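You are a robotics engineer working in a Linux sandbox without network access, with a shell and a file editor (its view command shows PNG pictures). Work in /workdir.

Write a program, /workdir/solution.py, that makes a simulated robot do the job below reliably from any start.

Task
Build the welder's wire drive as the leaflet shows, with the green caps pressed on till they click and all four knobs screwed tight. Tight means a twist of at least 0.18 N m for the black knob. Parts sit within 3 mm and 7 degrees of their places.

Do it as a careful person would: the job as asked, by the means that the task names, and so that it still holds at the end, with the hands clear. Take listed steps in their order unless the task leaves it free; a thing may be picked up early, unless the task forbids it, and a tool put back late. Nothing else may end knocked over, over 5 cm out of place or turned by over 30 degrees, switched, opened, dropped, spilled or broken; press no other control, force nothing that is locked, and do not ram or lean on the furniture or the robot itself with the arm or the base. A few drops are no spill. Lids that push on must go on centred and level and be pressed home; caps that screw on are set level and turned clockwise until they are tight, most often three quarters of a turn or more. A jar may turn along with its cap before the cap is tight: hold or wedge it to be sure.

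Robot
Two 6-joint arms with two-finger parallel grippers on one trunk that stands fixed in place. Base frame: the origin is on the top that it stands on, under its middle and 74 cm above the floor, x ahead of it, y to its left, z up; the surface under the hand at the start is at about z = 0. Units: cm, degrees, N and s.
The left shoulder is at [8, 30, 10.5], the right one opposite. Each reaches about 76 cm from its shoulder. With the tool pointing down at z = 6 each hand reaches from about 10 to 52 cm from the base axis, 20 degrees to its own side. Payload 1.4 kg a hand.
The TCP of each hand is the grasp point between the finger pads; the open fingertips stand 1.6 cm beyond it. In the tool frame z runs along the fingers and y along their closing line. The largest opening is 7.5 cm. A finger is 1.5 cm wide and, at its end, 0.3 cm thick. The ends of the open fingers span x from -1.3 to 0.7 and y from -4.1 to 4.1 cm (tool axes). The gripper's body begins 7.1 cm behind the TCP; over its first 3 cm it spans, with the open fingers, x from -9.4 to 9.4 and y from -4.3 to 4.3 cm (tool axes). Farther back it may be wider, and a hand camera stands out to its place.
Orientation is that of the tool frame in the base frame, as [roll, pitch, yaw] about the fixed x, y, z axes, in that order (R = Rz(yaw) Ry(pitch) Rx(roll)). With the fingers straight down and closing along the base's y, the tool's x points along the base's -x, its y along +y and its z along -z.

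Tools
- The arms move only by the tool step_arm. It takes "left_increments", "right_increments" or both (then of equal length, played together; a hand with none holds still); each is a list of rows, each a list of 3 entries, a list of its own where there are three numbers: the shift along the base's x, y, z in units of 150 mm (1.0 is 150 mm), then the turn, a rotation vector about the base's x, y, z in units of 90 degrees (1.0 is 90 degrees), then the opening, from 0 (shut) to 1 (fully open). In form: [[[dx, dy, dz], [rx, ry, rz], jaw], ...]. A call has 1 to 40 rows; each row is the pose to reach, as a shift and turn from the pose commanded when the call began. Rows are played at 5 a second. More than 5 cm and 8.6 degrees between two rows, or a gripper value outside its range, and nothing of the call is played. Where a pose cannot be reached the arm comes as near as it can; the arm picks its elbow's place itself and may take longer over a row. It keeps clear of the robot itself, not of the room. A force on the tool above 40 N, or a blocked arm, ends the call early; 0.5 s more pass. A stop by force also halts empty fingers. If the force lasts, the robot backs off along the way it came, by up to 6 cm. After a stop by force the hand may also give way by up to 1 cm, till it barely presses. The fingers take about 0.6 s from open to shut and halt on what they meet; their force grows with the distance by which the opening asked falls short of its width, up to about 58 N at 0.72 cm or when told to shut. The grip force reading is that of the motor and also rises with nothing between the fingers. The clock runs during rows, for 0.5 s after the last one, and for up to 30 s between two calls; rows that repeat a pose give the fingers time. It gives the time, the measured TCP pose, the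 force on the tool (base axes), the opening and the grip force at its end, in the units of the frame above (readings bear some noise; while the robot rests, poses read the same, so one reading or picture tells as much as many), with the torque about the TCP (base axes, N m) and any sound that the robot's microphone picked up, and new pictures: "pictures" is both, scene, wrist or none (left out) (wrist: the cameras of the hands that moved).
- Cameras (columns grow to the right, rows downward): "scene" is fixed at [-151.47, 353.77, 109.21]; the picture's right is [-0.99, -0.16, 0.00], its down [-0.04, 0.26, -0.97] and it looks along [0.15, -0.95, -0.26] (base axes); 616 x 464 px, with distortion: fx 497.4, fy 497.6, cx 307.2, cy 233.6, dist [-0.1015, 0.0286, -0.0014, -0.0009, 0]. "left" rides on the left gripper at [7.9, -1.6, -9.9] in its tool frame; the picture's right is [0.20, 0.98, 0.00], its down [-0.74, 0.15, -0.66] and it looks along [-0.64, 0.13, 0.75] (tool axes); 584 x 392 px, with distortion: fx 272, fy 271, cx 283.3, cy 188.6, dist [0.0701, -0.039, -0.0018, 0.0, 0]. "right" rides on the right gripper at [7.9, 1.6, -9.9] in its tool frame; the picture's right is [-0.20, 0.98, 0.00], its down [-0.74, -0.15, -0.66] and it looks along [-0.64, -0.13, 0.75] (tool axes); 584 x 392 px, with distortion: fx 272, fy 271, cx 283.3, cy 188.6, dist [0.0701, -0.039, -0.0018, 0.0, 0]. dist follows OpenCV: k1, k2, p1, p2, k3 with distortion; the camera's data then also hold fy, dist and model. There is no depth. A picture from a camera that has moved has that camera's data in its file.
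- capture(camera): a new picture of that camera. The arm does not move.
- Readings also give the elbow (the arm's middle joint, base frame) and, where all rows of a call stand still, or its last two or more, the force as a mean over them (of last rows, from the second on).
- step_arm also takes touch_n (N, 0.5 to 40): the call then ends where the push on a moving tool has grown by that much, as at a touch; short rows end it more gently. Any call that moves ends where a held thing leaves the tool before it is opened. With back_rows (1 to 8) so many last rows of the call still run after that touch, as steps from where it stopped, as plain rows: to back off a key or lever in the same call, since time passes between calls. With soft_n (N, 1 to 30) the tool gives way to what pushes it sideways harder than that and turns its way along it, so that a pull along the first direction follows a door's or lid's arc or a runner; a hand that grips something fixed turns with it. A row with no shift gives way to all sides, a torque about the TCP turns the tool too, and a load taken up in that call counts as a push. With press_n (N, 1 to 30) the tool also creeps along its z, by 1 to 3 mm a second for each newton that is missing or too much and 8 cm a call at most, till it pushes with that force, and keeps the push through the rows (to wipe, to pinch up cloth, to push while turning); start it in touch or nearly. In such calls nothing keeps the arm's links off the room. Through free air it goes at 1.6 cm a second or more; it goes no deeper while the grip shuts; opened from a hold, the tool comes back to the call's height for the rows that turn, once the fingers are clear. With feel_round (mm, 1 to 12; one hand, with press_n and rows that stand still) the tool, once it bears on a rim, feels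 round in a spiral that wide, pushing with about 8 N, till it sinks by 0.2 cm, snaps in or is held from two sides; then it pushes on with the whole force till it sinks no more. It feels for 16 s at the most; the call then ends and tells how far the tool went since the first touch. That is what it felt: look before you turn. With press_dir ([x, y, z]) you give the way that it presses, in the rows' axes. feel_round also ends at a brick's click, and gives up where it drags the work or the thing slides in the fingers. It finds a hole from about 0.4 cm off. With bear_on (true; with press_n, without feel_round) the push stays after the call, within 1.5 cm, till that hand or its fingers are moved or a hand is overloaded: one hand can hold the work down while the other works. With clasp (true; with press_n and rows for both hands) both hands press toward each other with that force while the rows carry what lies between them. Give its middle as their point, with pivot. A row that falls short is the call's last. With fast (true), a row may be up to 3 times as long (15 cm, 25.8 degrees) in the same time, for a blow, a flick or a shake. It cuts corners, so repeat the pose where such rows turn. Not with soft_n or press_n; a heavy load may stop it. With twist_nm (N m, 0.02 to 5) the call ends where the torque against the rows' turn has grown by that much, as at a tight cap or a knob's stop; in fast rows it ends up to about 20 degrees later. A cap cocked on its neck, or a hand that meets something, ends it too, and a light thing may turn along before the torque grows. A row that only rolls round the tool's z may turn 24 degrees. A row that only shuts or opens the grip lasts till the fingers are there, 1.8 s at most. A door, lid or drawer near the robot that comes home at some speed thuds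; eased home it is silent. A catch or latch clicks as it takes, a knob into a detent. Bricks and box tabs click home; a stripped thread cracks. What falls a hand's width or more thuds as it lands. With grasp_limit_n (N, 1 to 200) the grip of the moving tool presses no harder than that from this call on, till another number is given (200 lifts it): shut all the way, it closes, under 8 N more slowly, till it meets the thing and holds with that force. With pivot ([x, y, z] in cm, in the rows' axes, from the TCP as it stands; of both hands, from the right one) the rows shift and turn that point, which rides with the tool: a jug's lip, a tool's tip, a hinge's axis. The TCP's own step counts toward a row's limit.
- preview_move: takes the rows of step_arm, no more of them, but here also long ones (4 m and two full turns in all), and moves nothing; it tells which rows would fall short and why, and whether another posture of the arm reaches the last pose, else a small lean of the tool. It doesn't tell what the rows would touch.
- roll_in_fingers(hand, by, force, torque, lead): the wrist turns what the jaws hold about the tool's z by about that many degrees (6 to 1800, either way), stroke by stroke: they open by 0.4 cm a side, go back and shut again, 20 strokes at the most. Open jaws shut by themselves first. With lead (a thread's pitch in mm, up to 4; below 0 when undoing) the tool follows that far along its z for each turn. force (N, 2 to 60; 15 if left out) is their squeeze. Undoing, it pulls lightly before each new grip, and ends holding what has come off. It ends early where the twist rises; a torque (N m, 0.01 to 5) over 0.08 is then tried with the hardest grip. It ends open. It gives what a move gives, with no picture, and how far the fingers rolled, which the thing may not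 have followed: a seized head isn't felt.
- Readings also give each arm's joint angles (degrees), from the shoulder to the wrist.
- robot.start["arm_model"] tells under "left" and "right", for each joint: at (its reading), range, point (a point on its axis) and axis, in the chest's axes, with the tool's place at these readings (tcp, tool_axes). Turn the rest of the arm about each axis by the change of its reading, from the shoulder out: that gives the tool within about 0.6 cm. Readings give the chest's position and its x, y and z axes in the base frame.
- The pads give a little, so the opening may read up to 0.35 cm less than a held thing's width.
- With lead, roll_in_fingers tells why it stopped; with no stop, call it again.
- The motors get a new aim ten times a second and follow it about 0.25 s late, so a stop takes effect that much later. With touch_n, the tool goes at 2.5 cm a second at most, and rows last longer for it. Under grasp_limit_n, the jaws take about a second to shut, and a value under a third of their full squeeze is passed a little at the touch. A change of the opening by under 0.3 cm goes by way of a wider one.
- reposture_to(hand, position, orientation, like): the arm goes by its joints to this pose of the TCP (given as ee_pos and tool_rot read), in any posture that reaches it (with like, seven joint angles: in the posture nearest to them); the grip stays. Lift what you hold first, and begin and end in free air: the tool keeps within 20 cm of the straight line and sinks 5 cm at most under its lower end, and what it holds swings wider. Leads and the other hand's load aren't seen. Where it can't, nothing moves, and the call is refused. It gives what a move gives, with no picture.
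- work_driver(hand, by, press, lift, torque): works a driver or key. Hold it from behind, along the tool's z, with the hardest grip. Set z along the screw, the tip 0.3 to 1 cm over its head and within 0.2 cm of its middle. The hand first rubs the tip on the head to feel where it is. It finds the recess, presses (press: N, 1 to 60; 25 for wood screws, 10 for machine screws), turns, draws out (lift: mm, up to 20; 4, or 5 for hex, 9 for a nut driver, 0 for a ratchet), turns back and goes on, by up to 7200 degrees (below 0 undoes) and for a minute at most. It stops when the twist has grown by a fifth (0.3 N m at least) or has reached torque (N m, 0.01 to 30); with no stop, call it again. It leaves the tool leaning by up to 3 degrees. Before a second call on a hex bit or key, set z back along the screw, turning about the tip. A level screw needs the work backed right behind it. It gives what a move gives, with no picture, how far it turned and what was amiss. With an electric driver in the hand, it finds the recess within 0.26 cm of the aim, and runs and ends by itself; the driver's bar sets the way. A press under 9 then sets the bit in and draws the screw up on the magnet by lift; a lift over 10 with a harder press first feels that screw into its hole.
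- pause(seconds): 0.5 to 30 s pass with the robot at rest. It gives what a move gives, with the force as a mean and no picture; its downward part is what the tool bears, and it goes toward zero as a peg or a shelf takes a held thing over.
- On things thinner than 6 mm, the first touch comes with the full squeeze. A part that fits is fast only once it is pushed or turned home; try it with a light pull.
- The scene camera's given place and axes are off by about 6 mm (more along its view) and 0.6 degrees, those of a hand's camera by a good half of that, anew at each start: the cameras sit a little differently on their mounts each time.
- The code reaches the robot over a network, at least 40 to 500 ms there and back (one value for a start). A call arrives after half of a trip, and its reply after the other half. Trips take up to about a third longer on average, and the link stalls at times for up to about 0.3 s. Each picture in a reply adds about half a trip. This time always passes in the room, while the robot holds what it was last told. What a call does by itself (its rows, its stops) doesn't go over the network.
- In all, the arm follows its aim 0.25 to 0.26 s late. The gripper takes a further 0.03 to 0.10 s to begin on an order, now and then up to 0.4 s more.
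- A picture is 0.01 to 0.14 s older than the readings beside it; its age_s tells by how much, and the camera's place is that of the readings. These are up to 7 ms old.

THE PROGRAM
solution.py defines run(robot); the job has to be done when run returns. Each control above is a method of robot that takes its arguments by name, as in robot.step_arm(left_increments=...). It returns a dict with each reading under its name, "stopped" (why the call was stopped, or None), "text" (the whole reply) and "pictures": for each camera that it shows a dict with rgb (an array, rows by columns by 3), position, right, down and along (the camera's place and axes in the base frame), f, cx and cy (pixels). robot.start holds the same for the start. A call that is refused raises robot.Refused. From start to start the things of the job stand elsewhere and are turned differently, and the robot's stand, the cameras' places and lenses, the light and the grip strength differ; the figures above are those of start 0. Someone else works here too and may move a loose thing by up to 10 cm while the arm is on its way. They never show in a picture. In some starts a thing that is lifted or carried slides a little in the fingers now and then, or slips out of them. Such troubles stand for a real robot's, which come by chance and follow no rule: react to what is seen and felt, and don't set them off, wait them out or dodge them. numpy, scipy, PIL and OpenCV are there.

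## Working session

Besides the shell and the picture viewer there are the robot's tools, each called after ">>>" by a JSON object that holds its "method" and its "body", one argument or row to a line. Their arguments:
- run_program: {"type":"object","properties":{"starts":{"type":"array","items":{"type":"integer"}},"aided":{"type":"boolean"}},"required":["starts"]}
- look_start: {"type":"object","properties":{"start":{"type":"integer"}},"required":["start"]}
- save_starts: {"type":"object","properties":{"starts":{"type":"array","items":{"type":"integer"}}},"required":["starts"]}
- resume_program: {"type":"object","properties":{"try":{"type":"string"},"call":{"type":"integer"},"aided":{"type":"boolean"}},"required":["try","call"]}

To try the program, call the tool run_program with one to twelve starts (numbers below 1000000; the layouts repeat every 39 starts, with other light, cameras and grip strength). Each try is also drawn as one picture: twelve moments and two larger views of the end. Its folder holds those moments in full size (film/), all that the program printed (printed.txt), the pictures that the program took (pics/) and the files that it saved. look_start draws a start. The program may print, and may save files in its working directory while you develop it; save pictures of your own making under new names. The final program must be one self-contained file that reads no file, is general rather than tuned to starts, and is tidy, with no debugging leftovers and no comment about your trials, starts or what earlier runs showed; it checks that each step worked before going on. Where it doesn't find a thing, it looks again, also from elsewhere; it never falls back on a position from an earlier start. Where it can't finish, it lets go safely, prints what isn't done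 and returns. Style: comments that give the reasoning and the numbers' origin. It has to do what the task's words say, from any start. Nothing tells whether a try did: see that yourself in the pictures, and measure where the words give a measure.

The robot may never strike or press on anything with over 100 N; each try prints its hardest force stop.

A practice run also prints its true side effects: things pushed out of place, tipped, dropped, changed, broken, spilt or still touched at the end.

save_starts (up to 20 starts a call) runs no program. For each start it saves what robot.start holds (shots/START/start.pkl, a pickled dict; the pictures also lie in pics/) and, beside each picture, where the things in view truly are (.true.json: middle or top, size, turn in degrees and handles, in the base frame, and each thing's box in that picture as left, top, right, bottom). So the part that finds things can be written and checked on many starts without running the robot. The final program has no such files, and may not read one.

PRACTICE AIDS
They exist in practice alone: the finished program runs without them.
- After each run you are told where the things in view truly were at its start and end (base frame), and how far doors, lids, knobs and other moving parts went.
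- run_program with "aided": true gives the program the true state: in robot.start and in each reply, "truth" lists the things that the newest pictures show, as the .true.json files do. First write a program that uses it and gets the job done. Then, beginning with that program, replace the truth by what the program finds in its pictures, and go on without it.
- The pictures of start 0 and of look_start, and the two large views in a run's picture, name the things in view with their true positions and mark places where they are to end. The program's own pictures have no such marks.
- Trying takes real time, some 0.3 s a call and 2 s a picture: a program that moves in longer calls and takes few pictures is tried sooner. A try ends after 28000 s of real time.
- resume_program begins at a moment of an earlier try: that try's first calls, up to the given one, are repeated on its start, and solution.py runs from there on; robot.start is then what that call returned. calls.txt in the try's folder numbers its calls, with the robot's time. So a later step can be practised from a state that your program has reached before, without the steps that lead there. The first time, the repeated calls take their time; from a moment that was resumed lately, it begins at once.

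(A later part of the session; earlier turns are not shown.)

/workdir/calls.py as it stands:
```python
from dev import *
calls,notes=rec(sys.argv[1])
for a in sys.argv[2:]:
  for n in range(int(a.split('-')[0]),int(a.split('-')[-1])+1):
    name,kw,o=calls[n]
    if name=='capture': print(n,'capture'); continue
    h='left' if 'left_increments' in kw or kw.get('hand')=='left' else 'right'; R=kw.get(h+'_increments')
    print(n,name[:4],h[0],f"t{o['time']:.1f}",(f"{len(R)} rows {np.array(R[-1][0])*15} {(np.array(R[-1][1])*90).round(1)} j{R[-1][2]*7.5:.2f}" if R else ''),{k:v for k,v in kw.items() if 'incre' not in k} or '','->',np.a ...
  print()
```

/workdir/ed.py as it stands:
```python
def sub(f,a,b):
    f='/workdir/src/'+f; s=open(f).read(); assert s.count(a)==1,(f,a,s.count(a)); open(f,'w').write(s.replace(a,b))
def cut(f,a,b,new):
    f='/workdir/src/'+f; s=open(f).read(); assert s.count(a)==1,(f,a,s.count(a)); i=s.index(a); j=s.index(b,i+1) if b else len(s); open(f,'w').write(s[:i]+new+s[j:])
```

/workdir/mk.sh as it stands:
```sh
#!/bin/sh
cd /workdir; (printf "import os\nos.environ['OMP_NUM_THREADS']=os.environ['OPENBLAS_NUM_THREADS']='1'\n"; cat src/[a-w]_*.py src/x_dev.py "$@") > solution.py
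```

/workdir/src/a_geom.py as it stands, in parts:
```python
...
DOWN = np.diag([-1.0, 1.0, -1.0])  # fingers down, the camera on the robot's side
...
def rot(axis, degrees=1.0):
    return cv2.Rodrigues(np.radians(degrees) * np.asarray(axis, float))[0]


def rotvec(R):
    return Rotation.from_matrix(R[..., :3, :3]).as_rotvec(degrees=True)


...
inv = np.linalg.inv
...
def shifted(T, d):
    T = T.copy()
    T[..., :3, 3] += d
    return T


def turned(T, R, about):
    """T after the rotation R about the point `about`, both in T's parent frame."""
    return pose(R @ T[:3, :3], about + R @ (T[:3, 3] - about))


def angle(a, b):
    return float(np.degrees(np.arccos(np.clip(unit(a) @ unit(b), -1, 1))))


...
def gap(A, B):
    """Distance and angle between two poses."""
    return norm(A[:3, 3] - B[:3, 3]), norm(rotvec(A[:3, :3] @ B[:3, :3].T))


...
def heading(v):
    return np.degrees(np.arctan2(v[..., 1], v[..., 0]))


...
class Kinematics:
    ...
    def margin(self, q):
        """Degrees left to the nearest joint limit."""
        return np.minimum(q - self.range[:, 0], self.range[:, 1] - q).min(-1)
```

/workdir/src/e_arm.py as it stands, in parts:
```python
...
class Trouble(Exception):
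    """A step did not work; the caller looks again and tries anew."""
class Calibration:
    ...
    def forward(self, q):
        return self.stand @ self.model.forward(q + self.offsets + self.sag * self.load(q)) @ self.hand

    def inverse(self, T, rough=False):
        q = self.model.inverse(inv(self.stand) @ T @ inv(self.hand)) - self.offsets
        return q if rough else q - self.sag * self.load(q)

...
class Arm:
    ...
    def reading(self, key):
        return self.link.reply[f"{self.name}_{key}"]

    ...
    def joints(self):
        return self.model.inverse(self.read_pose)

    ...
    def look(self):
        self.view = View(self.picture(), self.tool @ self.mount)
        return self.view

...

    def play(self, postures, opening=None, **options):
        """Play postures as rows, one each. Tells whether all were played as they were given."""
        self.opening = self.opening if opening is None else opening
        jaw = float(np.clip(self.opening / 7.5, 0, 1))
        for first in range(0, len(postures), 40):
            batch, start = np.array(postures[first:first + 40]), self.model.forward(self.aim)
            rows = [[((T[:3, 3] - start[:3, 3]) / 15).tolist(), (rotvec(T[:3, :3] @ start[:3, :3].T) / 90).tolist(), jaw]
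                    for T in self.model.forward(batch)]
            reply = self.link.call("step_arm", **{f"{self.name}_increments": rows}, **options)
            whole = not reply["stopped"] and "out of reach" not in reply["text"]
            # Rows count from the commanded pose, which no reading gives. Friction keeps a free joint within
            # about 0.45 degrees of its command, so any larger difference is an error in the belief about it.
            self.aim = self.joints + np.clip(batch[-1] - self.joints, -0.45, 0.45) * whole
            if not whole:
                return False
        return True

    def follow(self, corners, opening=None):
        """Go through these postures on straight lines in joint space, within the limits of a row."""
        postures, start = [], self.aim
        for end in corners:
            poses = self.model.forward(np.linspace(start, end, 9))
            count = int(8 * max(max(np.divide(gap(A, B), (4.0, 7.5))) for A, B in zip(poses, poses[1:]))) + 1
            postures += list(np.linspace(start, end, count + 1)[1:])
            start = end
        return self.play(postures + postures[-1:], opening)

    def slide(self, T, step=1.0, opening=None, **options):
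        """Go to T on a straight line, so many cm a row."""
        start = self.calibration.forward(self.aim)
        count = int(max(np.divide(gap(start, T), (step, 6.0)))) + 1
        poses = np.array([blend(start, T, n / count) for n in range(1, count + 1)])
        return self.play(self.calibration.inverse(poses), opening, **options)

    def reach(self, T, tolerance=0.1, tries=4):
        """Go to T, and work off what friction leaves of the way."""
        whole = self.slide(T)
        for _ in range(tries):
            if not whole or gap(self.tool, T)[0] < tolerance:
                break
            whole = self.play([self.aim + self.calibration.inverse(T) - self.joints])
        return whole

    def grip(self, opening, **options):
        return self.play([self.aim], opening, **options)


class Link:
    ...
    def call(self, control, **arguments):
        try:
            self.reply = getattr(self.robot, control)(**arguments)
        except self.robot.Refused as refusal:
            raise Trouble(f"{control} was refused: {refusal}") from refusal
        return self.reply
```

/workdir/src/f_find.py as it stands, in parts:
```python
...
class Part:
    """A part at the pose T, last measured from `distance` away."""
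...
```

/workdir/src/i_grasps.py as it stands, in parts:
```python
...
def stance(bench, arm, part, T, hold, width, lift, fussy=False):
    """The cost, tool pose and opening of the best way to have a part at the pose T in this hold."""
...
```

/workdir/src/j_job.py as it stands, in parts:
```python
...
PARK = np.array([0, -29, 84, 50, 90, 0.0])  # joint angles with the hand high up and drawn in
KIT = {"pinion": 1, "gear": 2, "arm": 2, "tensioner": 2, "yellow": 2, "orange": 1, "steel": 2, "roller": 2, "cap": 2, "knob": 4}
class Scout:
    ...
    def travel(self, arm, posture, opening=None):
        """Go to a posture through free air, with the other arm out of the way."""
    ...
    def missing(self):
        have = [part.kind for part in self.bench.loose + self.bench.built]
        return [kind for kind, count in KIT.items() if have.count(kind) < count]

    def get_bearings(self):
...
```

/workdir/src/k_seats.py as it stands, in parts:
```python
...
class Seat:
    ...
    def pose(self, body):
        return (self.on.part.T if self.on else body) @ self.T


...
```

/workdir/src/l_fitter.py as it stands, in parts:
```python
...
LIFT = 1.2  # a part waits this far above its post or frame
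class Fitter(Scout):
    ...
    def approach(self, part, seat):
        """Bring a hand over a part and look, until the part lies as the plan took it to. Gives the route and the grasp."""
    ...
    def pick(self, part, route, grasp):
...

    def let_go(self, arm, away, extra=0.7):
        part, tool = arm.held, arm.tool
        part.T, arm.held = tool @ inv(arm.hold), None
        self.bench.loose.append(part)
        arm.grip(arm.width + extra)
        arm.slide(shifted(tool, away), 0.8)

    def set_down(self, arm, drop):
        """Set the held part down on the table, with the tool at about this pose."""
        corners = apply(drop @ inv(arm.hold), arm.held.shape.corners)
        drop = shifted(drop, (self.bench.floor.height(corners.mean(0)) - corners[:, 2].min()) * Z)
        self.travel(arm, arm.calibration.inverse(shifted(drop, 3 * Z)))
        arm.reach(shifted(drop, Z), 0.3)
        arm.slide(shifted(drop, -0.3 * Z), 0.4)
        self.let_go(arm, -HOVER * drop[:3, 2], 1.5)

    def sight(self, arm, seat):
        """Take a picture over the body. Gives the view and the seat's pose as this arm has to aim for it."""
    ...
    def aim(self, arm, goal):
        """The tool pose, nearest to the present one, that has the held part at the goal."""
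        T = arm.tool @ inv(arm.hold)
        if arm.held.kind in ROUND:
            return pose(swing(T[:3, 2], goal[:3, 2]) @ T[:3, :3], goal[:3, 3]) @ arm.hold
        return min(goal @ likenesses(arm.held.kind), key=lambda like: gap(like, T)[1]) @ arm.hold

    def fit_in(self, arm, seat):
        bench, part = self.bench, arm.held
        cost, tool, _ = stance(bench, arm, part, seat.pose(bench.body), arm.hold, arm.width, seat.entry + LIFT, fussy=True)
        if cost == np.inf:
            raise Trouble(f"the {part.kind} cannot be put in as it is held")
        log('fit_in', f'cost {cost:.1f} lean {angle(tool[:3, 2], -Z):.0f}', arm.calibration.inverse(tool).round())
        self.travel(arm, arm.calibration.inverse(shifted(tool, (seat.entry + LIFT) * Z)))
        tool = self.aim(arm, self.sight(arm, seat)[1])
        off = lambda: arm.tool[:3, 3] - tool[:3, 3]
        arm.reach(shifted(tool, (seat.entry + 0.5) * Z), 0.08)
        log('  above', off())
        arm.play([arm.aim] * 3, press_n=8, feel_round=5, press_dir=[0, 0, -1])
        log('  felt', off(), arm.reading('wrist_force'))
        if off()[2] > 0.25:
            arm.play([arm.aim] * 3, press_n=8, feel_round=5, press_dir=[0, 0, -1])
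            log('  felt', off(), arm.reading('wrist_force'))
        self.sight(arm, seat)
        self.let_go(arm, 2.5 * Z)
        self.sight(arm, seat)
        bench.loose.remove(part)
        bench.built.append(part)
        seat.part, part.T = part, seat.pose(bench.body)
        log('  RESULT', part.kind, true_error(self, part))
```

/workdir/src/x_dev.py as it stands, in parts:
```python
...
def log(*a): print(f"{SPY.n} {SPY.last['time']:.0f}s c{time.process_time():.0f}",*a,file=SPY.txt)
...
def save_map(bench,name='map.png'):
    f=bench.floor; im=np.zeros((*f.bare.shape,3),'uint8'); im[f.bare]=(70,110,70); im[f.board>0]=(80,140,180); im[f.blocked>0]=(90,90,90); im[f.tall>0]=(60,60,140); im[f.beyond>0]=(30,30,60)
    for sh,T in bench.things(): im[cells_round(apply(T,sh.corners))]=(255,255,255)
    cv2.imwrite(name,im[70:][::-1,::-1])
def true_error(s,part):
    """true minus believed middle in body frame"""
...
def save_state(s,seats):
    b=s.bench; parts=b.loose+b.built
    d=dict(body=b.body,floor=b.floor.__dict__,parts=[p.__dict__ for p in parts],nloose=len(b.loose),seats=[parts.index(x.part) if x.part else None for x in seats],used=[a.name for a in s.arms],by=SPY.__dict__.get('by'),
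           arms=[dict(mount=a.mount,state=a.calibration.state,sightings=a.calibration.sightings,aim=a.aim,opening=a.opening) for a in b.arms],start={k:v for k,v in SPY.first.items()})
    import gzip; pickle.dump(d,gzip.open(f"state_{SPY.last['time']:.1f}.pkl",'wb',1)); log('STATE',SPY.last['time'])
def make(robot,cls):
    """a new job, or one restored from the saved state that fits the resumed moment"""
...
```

View /workdir/pics/a.png

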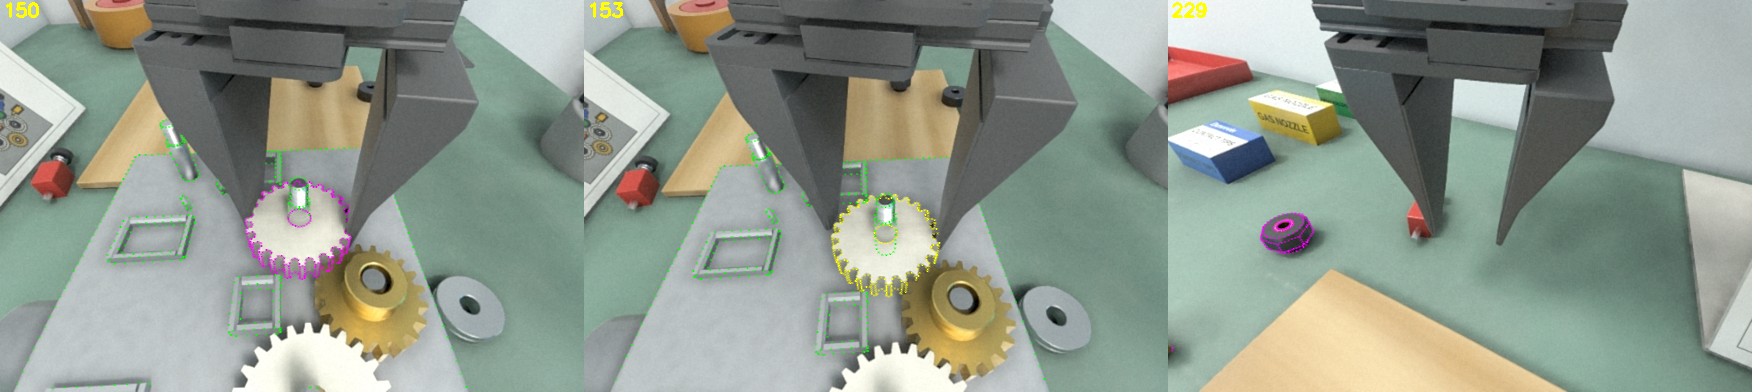

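View /workdir/pics/m.png

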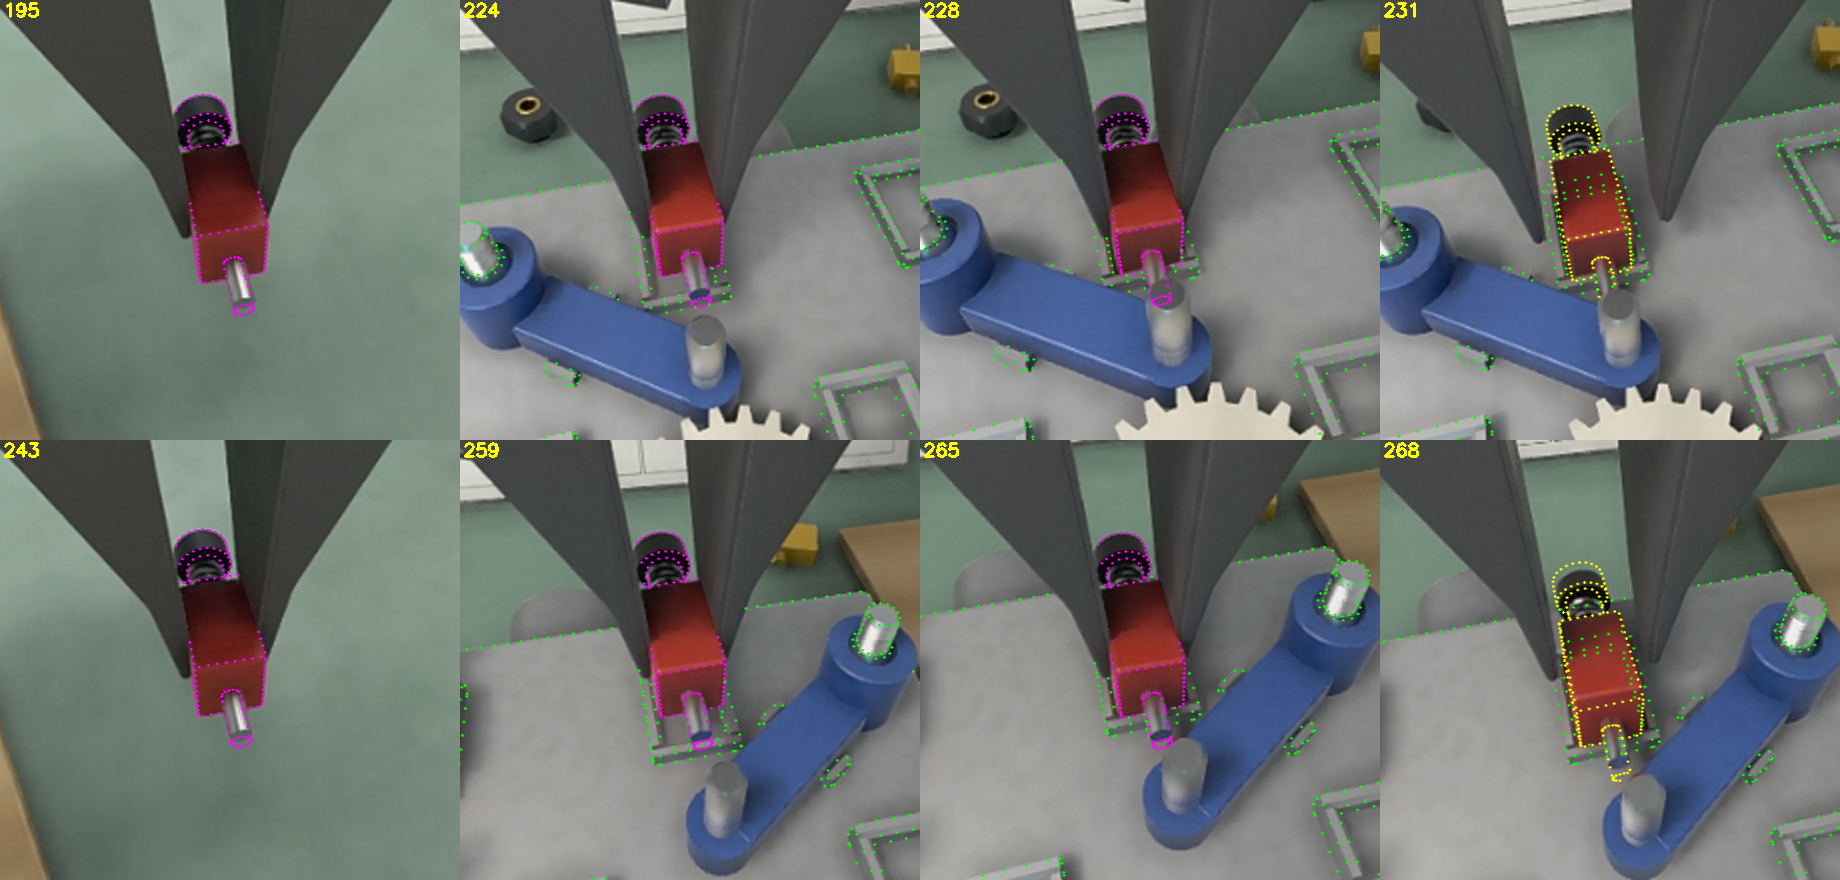

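```bash
cd /workdir && python calls.py 012_start0 221-229 && python - <<'E'
from ed import *
cut('e_arm.py','    def play(self','    def follow','''    def play(self, postures, opening=None, touching=False, **options):
        """Play postures as rows, one each. Tells whether all were played as they were given."""
        self.opening = self.opening if opening is None else opening
        jaw = float(np.clip(self.opening / 7.5, 0, 1))
        for first in range(0, len(postures), 40):
            batch, start = np.array(postures[first:first + 40]), self.model.forward(self.aim)
            rows = [[((T[:3, 3] - start[:3, 3]) / 15).tolist(), (rotvec(T[:3, :3] @ start[:3, :3].T) / 90).tolist(), jaw]
                    for T in self.model.forward(batch)]
            reply = self.link.call("step_arm", **{f"{self.name}_increments": rows}, **options)
            if reply["stopped"] or "out of reach" in reply["text"]:
                self.aim = self.joints
                return False
            # Rows count from the commanded pose, which no reading gives. Friction keeps a free joint within
            # about 0.45 degrees of its command, so any larger difference is an error in the belief about it.
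            self.aim = batch[-1] if touching else self.joints + np.clip(batch[-1] - self.joints, -0.45, 0.45)
        return True

''')
sub('e_arm.py','''    def reach(self''','''    def shift(self, by, step=0.4, **options):
        """Move the command by so much, into whatever may be in the way."""
        return self.slide(shifted(self.calibration.forward(self.aim), by), step, touching=True, **options)

    def press(self, force, **options):
        """Push straight down and ease off again. Gives the reply's text."""
        ran_out = self.play([self.aim] * 3, press_n=force, press_dir=[0, 0, -1], **options)
        text = self.link.reply["text"]
        if ran_out:  # only a stop puts the command back to where the tool is
            self.play([self.aim] * 12, press_n=1, press_dir=[0, 0, -1])
        return text

    def reach(self''')
cut('l_fitter.py','    def let_go','    def set_down','''    def let_go(self, arm, away, extra=0.8):
        part, tool = arm.held, arm.tool
        part.T, arm.held = tool @ inv(arm.hold), None
        self.bench.loose.append(part)
        arm.play([arm.joints])  # or the hand would spring to its command as it opens
        arm.grip(arm.width + extra)
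        arm.slide(shifted(tool, away), 0.8)
        if gap(arm.tool, shifted(tool, away))[0] > 0.8:
            arm.reach(shifted(tool, away), 0.8)

''')
cut('l_fitter.py','    def fit_in',None,'''    def lower(self, arm, tool, seat):
        """Lower the held part until the tool has this pose. Where it bears on a rim before that, feel for the way in."""
        def height():
            return arm.tool[2, 3] - tool[2, 3]

        arm.reach(shifted(tool, (seat.entry + 0.5) * Z), 0.08)
        log('  above', arm.tool[:3, 3] - tool[:3, 3])
        wanted = height()
        while wanted > 0:
            step = 1.2 if wanted > 1.2 else wanted + 0.3
            arm.shift(-step * Z)
            wanted -= step
            log('  down', f'{wanted:.2f}', arm.tool[:3, 3] - tool[:3, 3], arm.reading('wrist_force'))
            if height() > max(wanted + 0.55, 0.25):
                arm.press(8, feel_round=5)
                log('  felt', arm.tool[:3, 3] - tool[:3, 3], arm.reading('wrist_force'))
                break
        return height()

    def fit_in(self, arm, seat):
        bench, part = self.bench, arm.held
        cost, tool, _ = stance(bench, arm, part, shifted(seat.pose(bench.body), 0.3 * Z), arm.hold, arm.width, seat.entry + LIFT - 0.4, fussy=True)
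        if cost == np.inf:
            raise Trouble(f"the {part.kind} cannot be put in as it is held")
        log('fit_in', f'cost {cost:.1f} lean {angle(tool[:3, 2], -Z):.0f}', arm.calibration.inverse(tool).round())
        self.travel(arm, arm.calibration.inverse(shifted(tool, (seat.entry + LIFT - 0.3) * Z)))
        tool = self.aim(arm, self.sight(arm, seat)[1])
        self.lower(arm, tool, seat)
        self.sight(arm, seat)
        experiment(self, arm, seat, tool)
        self.let_go(arm, 3 * Z)
        self.sight(arm, seat)
        bench.loose.remove(part)
        bench.built.append(part)
        seat.part, part.T = part, seat.pose(bench.body)
        log('  RESULT', part.kind, true_error(self, part))
''')
E
cat > src/x_run12.py <<'E'
def experiment(s,arm,seat,tool):
    st=lambda tag:log('  ',tag,arm.tool[:3,3]-tool[:3,3],rotvec(arm.tool@inv(tool)).round(1),'F',arm.reading('wrist_force'),arm.reading('torque'),'w',arm.width,arm.reading('finger_force'))
    def tr(): arm.look(); log('     ',true_error(s,Part(seat.kind,seat.pose(s.bench.body))))
    if seat.kind=='cap':
        for f in (12,18,25):
            arm.play([arm.aim]*10,press_n=f,press_dir=[0,0,-1]); st(f'press{f}'); tr()
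        arm.play([arm.aim]*15,press_n=1,press_dir=[0,0,-1]); st('relaxed')
    if seat.kind=='knob':
        c=seat.pose(s.bench.body)[:3,3]; c=(arm.tool@inv(arm.hold))[:3,3]; s.nk=getattr(s,'nk',0)+1
        if s.nk==1:
            for by in (120,240,720,720):
                o=s.link.call('roll_in_fingers',hand=arm.name,by=by,force=20,torque=0.25,lead=1.5); arm.aim=arm.joints; st('rolled'); tr()
                if 'tight' in o['text'] or 'twist' in o['text']: break
        else:
            T0=arm.tool; J=arm.joints[5]; sg=np.sign(arm.calibration.inverse(turned(T0,rot(Z,-5),c))[5]-J)
            A=np.arange(-200,200,5); ok=np.array([arm.model.margin(arm.calibration.inverse(turned(T0,rot(Z,a),c)))>4 for a in A]); hi=lo=40
            while hi<79 and ok[hi+1]: hi+=1
            while lo>0 and ok[lo-1]: lo-=1
            hi,lo=A[hi],A[lo]; lo=max(lo,min(-60,hi-120)); hi=min(hi,lo+120); log('range',lo,hi); a=0; tw=0.15; F=15
            for k in range(16):
                z=arm.tool[2,3]-T0[2,3]; P=lambda a,dz:arm.calibration.inverse(shifted(turned(T0,rot(Z,a),c),(z+dz)*Z))
                whole=arm.play([P(x,-.6) for x in np.linspace(a,lo,int((a-lo)/7.5)+2)],0,touching=True,twist_nm=tw); st(f'stroke tw{tw} F{F}'); tr()
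                if 'crack' in s.link.reply['text']: break
                if not whole: tw+=.15; F+=8
                if tw>1: break
                arm.play([arm.joints]); arm.grip(3.5); a=heading((arm.tool@inv(T0))[:3,0]); z=arm.tool[2,3]-T0[2,3]
                arm.play([P(x,0) for x in np.linspace(a,hi,int((hi-a)/7.5)+2)]); a=hi; st('back'); arm.grip(0,grasp_limit_n=F)
def probe(s):
    arm=s.bench.arms[0]; rng=np.random.default_rng(1); out=[]; S=arm.model.forward(arm.aim)
    while len(out)<260:
        h=rng.uniform(-110,110); R=rot(Z,h); T=pose(R@rot(Y,rng.uniform(-15,35))@rot(X,rng.normal(0,8))@DOWN@rot(Z,rng.uniform(-115,115)),arm.model.base+R@(rng.uniform(7,19),0,rng.uniform(1,14)))
        if len(out)>200: T[:2,3]=rng.uniform(2,14),rng.uniform(-14,8)
        q=arm.model.inverse(T)
        if arm.model.margin(q)<3: continue
        rows=[[((U[:3,3]-S[:3,3])/15).tolist(),(rotvec(U[:3,:3]@S[:3,:3].T)/90).tolist(),.5] for U in arm.model.forward(np.array([np.r_[q[0],0,100,70,90,q[5]],q]))]
        try: t=SPY.r.preview_move(right_increments=rows)['text']
        except Exception as e: t='EXC '+str(e)
        out.append((q,t))
    pickle.dump(out,open('probe.pkl','wb'))
def run(robot):
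    s,seats=make(robot,Fitter)
    KIT.clear(); KIT.update(gear=1,arm=1,steel=1,roller=1,cap=1,knob=2)
    try:
        if s.bench.body is None: s.get_bearings(); log([a.name for a in s.arms],s.missing(),len(s.bench.loose),SPY.npic); save_map(s.bench)
        for seat in [seats[i] for i in (2,4,11,13,15,19,17)]:
            if seat.part: continue
            save_state(s,seats)
            for attempt in range(4):
                try:
                    part=min((p for p in s.bench.loose if p.kind==seat.kind),key=lambda p:s.route(p,seat).cost+3*p.failures)
                    route,grasp=s.approach(part,seat); s.pick(part,route,grasp)
                    if route.stop is None: s.fit_in(route.arm,seat); break
                    s.set_down(route.arm,route.drop)
                except Trouble as t:
                    log('TROUBLE',t); part.failures+=1
                    for a in s.arms:
                        if a.held: s.let_go(a,2*Z)
        if SPY.by<-20: s.travel(s.bench.arms[0],PARK); probe(s)
    except Exception: log(traceback.format_exc()); print('EXC')
E
./mk.sh src/x_run12.py
```

```text
221 capture
222 step l t487.2 27 rows [-32.8   52.89  -1.27] [ -1.9   6.3 170.7] j0.00  -> [16.82 55.34  5.04] [-178.9   21.9  -89.9] w 1.51 37.8 F [0.9, 0.8, 0.5] [-0.02, -0.04, -0.01] 
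223 step l t488.2 2 rows [-0.04  0.   -1.82] [ 0.4 -0.2 -0. ] j0.00  -> [16.79 55.36  3.66] [-178.3   22.9  -89.6] w 1.51 37.6 F [0.0, 0.0, 2.2] [-0.11, 0.0, 0.01] 
224 step l t489.0 1 rows [-0.19 -0.03 -0.44] [-0.3  0.1  0.1] j0.00  -> [16.68 55.27  3.22] [-178.4   22.8  -89.5] w 1.51 37.9 F [0.1, -0.6, 0.0] [-0.06, -0.01, 0.02] 
225 step l t490.2 3 rows [ 0.1   0.09 -1.04] [ 0.2 -0.1  0. ] j0.00  -> [16.72 55.33  2.42] [-178.3   22.9  -89.5] w 1.51 37.3 F [-0.7, -0.8, 3.1] [-0.06, 0.03, -0.04] 
226 step l t491.2 1 rows [0. 0. 0.] [0. 0. 0.] j3.01  -> [16.59 55.39  2.4 ] [-178.3   22.9  -89.4] w 3.02 0.0 F [0.1, 0.3, 1.3] [-0.06, 0.02, 0.01] 
227 step l t493.2 7 rows [ 0.33 -1.75  4.54] [ 0.3 -0.2  0. ] j3.01  -> [16.89 53.64  6.47] [-178.4   22.8  -89.5] w 3.02 0.0 F [-0.9, -0.2, -1.5] [0.02, -0.05, -0.04] 
228 step l t496.7 14 rows [ 34.44 -10.3   -0.21] [-12.8   9.1 -76.5] j3.10  -> [51.38 43.53  6.6 ] [-178.1    9.4 -165.9] w 3.02 0.1 F [-2.4, -1.8, -0.3] [0.0, -0.03, 0.01] 
229 capture
```

>>> {"method": "run_program", "body": {
  "starts": [9,4],
  "aided": true
}}

```text
start 9: the program ran to its end; ended at 832 s after 342 calls; force stops 1, the hardest at 40 N; side effects: none; picture: runs/013_start9/film.png
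truly, at the start (base frame, cm): blue pressure arm middle [41.6, 16.2, 2.6], turned 34.0 degrees; red tensioner middle [46.0, -5.5, 1.0], turned -14.0 degrees; yellow wire guide middle [51.9, 12.1, 1.4], turned -52.0 degrees; grooved steel roller middle [40.6, -46.9, 1.5], turned 97.0 degrees; blue pressure arm middle [43.4, -31.7, 2.6], turned -54.0 degrees; red tensioner middle [52.0, -45.5, 1.0], turned -21.0 degrees; orange middle guide middle [39.8, -53.6, 1.4], turned 77.0 degrees; black knob middle [49.2, 27.2, 0.9], turned -48.0 degrees; drive parts board middle [34.5, -40.0, 0.5], turned -90.0 degrees; wire drive body middle [33.5, -15.0, 4.9], turned -90.0 degrees; contact tip box middle [53.5, 40.0, 1.4], turned -90.0 degrees; drive parts board middle [34.5, 10.0, 0.5], turned -90.0 degrees; leaflet middle [61.8, -16.0, 13.3], turned -87.0 degrees; gas nozzle box middle [61.5, 40.0, 1.8], turned -90.0 degrees; drive roller box middle [69.5, 40.0, 1.6], turned -90.0 degrees; orange spatter blanket middle [24.5, 58.9, 2.3], its own corners [[22.6, 60.0, 0.1], [19.7, 45.6, 2.7], [24.0, 57.9, 6.7], [31.9, 74.5, 0.6]], 24% lying open
truly, at the end (base frame, cm): white drive gear middle [15.1, 18.0, 0.6], turned -166.0 degrees; grooved steel roller middle [35.7, 1.2, 1.5], turned 124.0 degrees; blue pressure arm middle [41.6, 16.2, 2.6], turned 34.0 degrees; red tensioner middle [46.0, -5.5, 1.0], turned -14.0 degrees; black pressure roller middle [20.8, 20.3, 1.5], turned -178.0 degrees; yellow wire guide middle [51.9, 12.1, 1.4], turned -52.0 degrees; white drive gear middle [29.3, -18.7, 6.8], turned -90.0 degrees; grooved steel roller middle [29.3, -18.6, 8.0], turned 159.0 degrees; blue pressure arm middle [34.4, -21.0, 7.9], turned 122.0 degrees; red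 tensioner middle [52.0, -45.5, 1.0], turned -21.0 degrees; black pressure roller middle [32.8, -18.6, 8.0], turned 76.0 degrees; yellow wire guide middle [17.4, -40.1, 1.4], turned 96.0 degrees; brass pinion middle [18.6, 6.6, 1.2], turned -135.0 degrees; orange middle guide middle [39.8, -53.6, 1.4], turned 77.0 degrees; green axle cap middle [50.5, 20.7, 0.8], turned -88.0 degrees; black knob middle [29.4, -14.6, 7.6], turned 30.0 degrees

start 4: the program ran to its end; ended at 49 s after 23 calls; force stops 0; side effects: none; picture: runs/013_start4/film.png
truly, at the start (base frame, cm): white drive gear middle [28.9, -8.7, 1.5], turned 82.0 degrees; white drive gear middle [29.6, -74.9, 0.6], turned 146.0 degrees; grooved steel roller middle [31.1, -64.0, 1.5], turned -145.0 degrees; blue pressure arm middle [23.4, -51.1, 2.6], turned 163.0 degrees; black pressure roller middle [45.2, -71.8, 1.1], turned 177.0 degrees; yellow wire guide middle [38.6, -73.6, 1.4], turned -129.0 degrees; brass pinion middle [47.5, 2.0, 1.8], turned 95.0 degrees; orange middle guide middle [46.1, -61.9, 2.3], turned -174.0 degrees; black knob middle [49.2, -29.6, 0.9], turned -178.0 degrees; green axle cap middle [45.4, -67.0, 1.6], turned 173.0 degrees; black knob middle [23.0, -76.3, 0.9], turned -17.0 degrees; drive parts board middle [34.6, -60.0, 0.5], turned -87.0 degrees; contact tip box middle [53.5, 20.0, 1.4], turned -90.0 degrees; orange spatter blanket middle [24.5, 38.9, 2.3], its own corners [[22.6, 40.0, 0.1], [19.7, 25.6, 2.7], [24.0, 37.9, 6.7], [31.9, 54.5, 0.6]], 24% lying open; gas nozzle box middle [61.5, 20.0, 1.8], turned -90.0 degrees; wire drive body middle [33.5, -35.0, 4.9], turned -90.0 degrees
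truly, at the end (base frame, cm): white drive gear middle [28.9, -8.7, 1.5], turned 82.0 degrees; blue pressure arm middle [13.4, -5.0, 1.7], turned 8.0 degrees; black pressure roller middle [7.8, -10.2, 0.6], turned -53.0 degrees; yellow wire guide middle [12.6, -17.9, 1.4], turned -132.0 degrees; white drive gear middle [29.6, -74.9, 0.6], turned 146.0 degrees; grooved steel roller middle [31.1, -64.0, 1.5], turned -145.0 degrees; blue pressure arm middle [23.4, -51.1, 2.6], turned 163.0 degrees; red tensioner middle [13.6, -42.3, 1.0], turned 104.0 degrees; black pressure roller middle [45.2, -71.8, 1.1], turned 177.0 degrees; yellow wire guide middle [38.6, -73.6, 1.4], turned -129.0 degrees; orange middle guide middle [46.1, -61.9, 2.3], turned -174.0 degrees; green axle cap middle [16.5, -31.8, 0.7], turned 174.0 degrees; black knob middle [36.9, -17.0, 1.8], turned 157.0 degrees; green axle cap middle [45.4, -67.0, 1.6], turned 173.0 degrees; black knob middle [23.0, -76.3, 0.9], turned -17.0 degrees; black knob middle [49.3, -49.8, 1.0], turned 151.0 degrees
EXC
```

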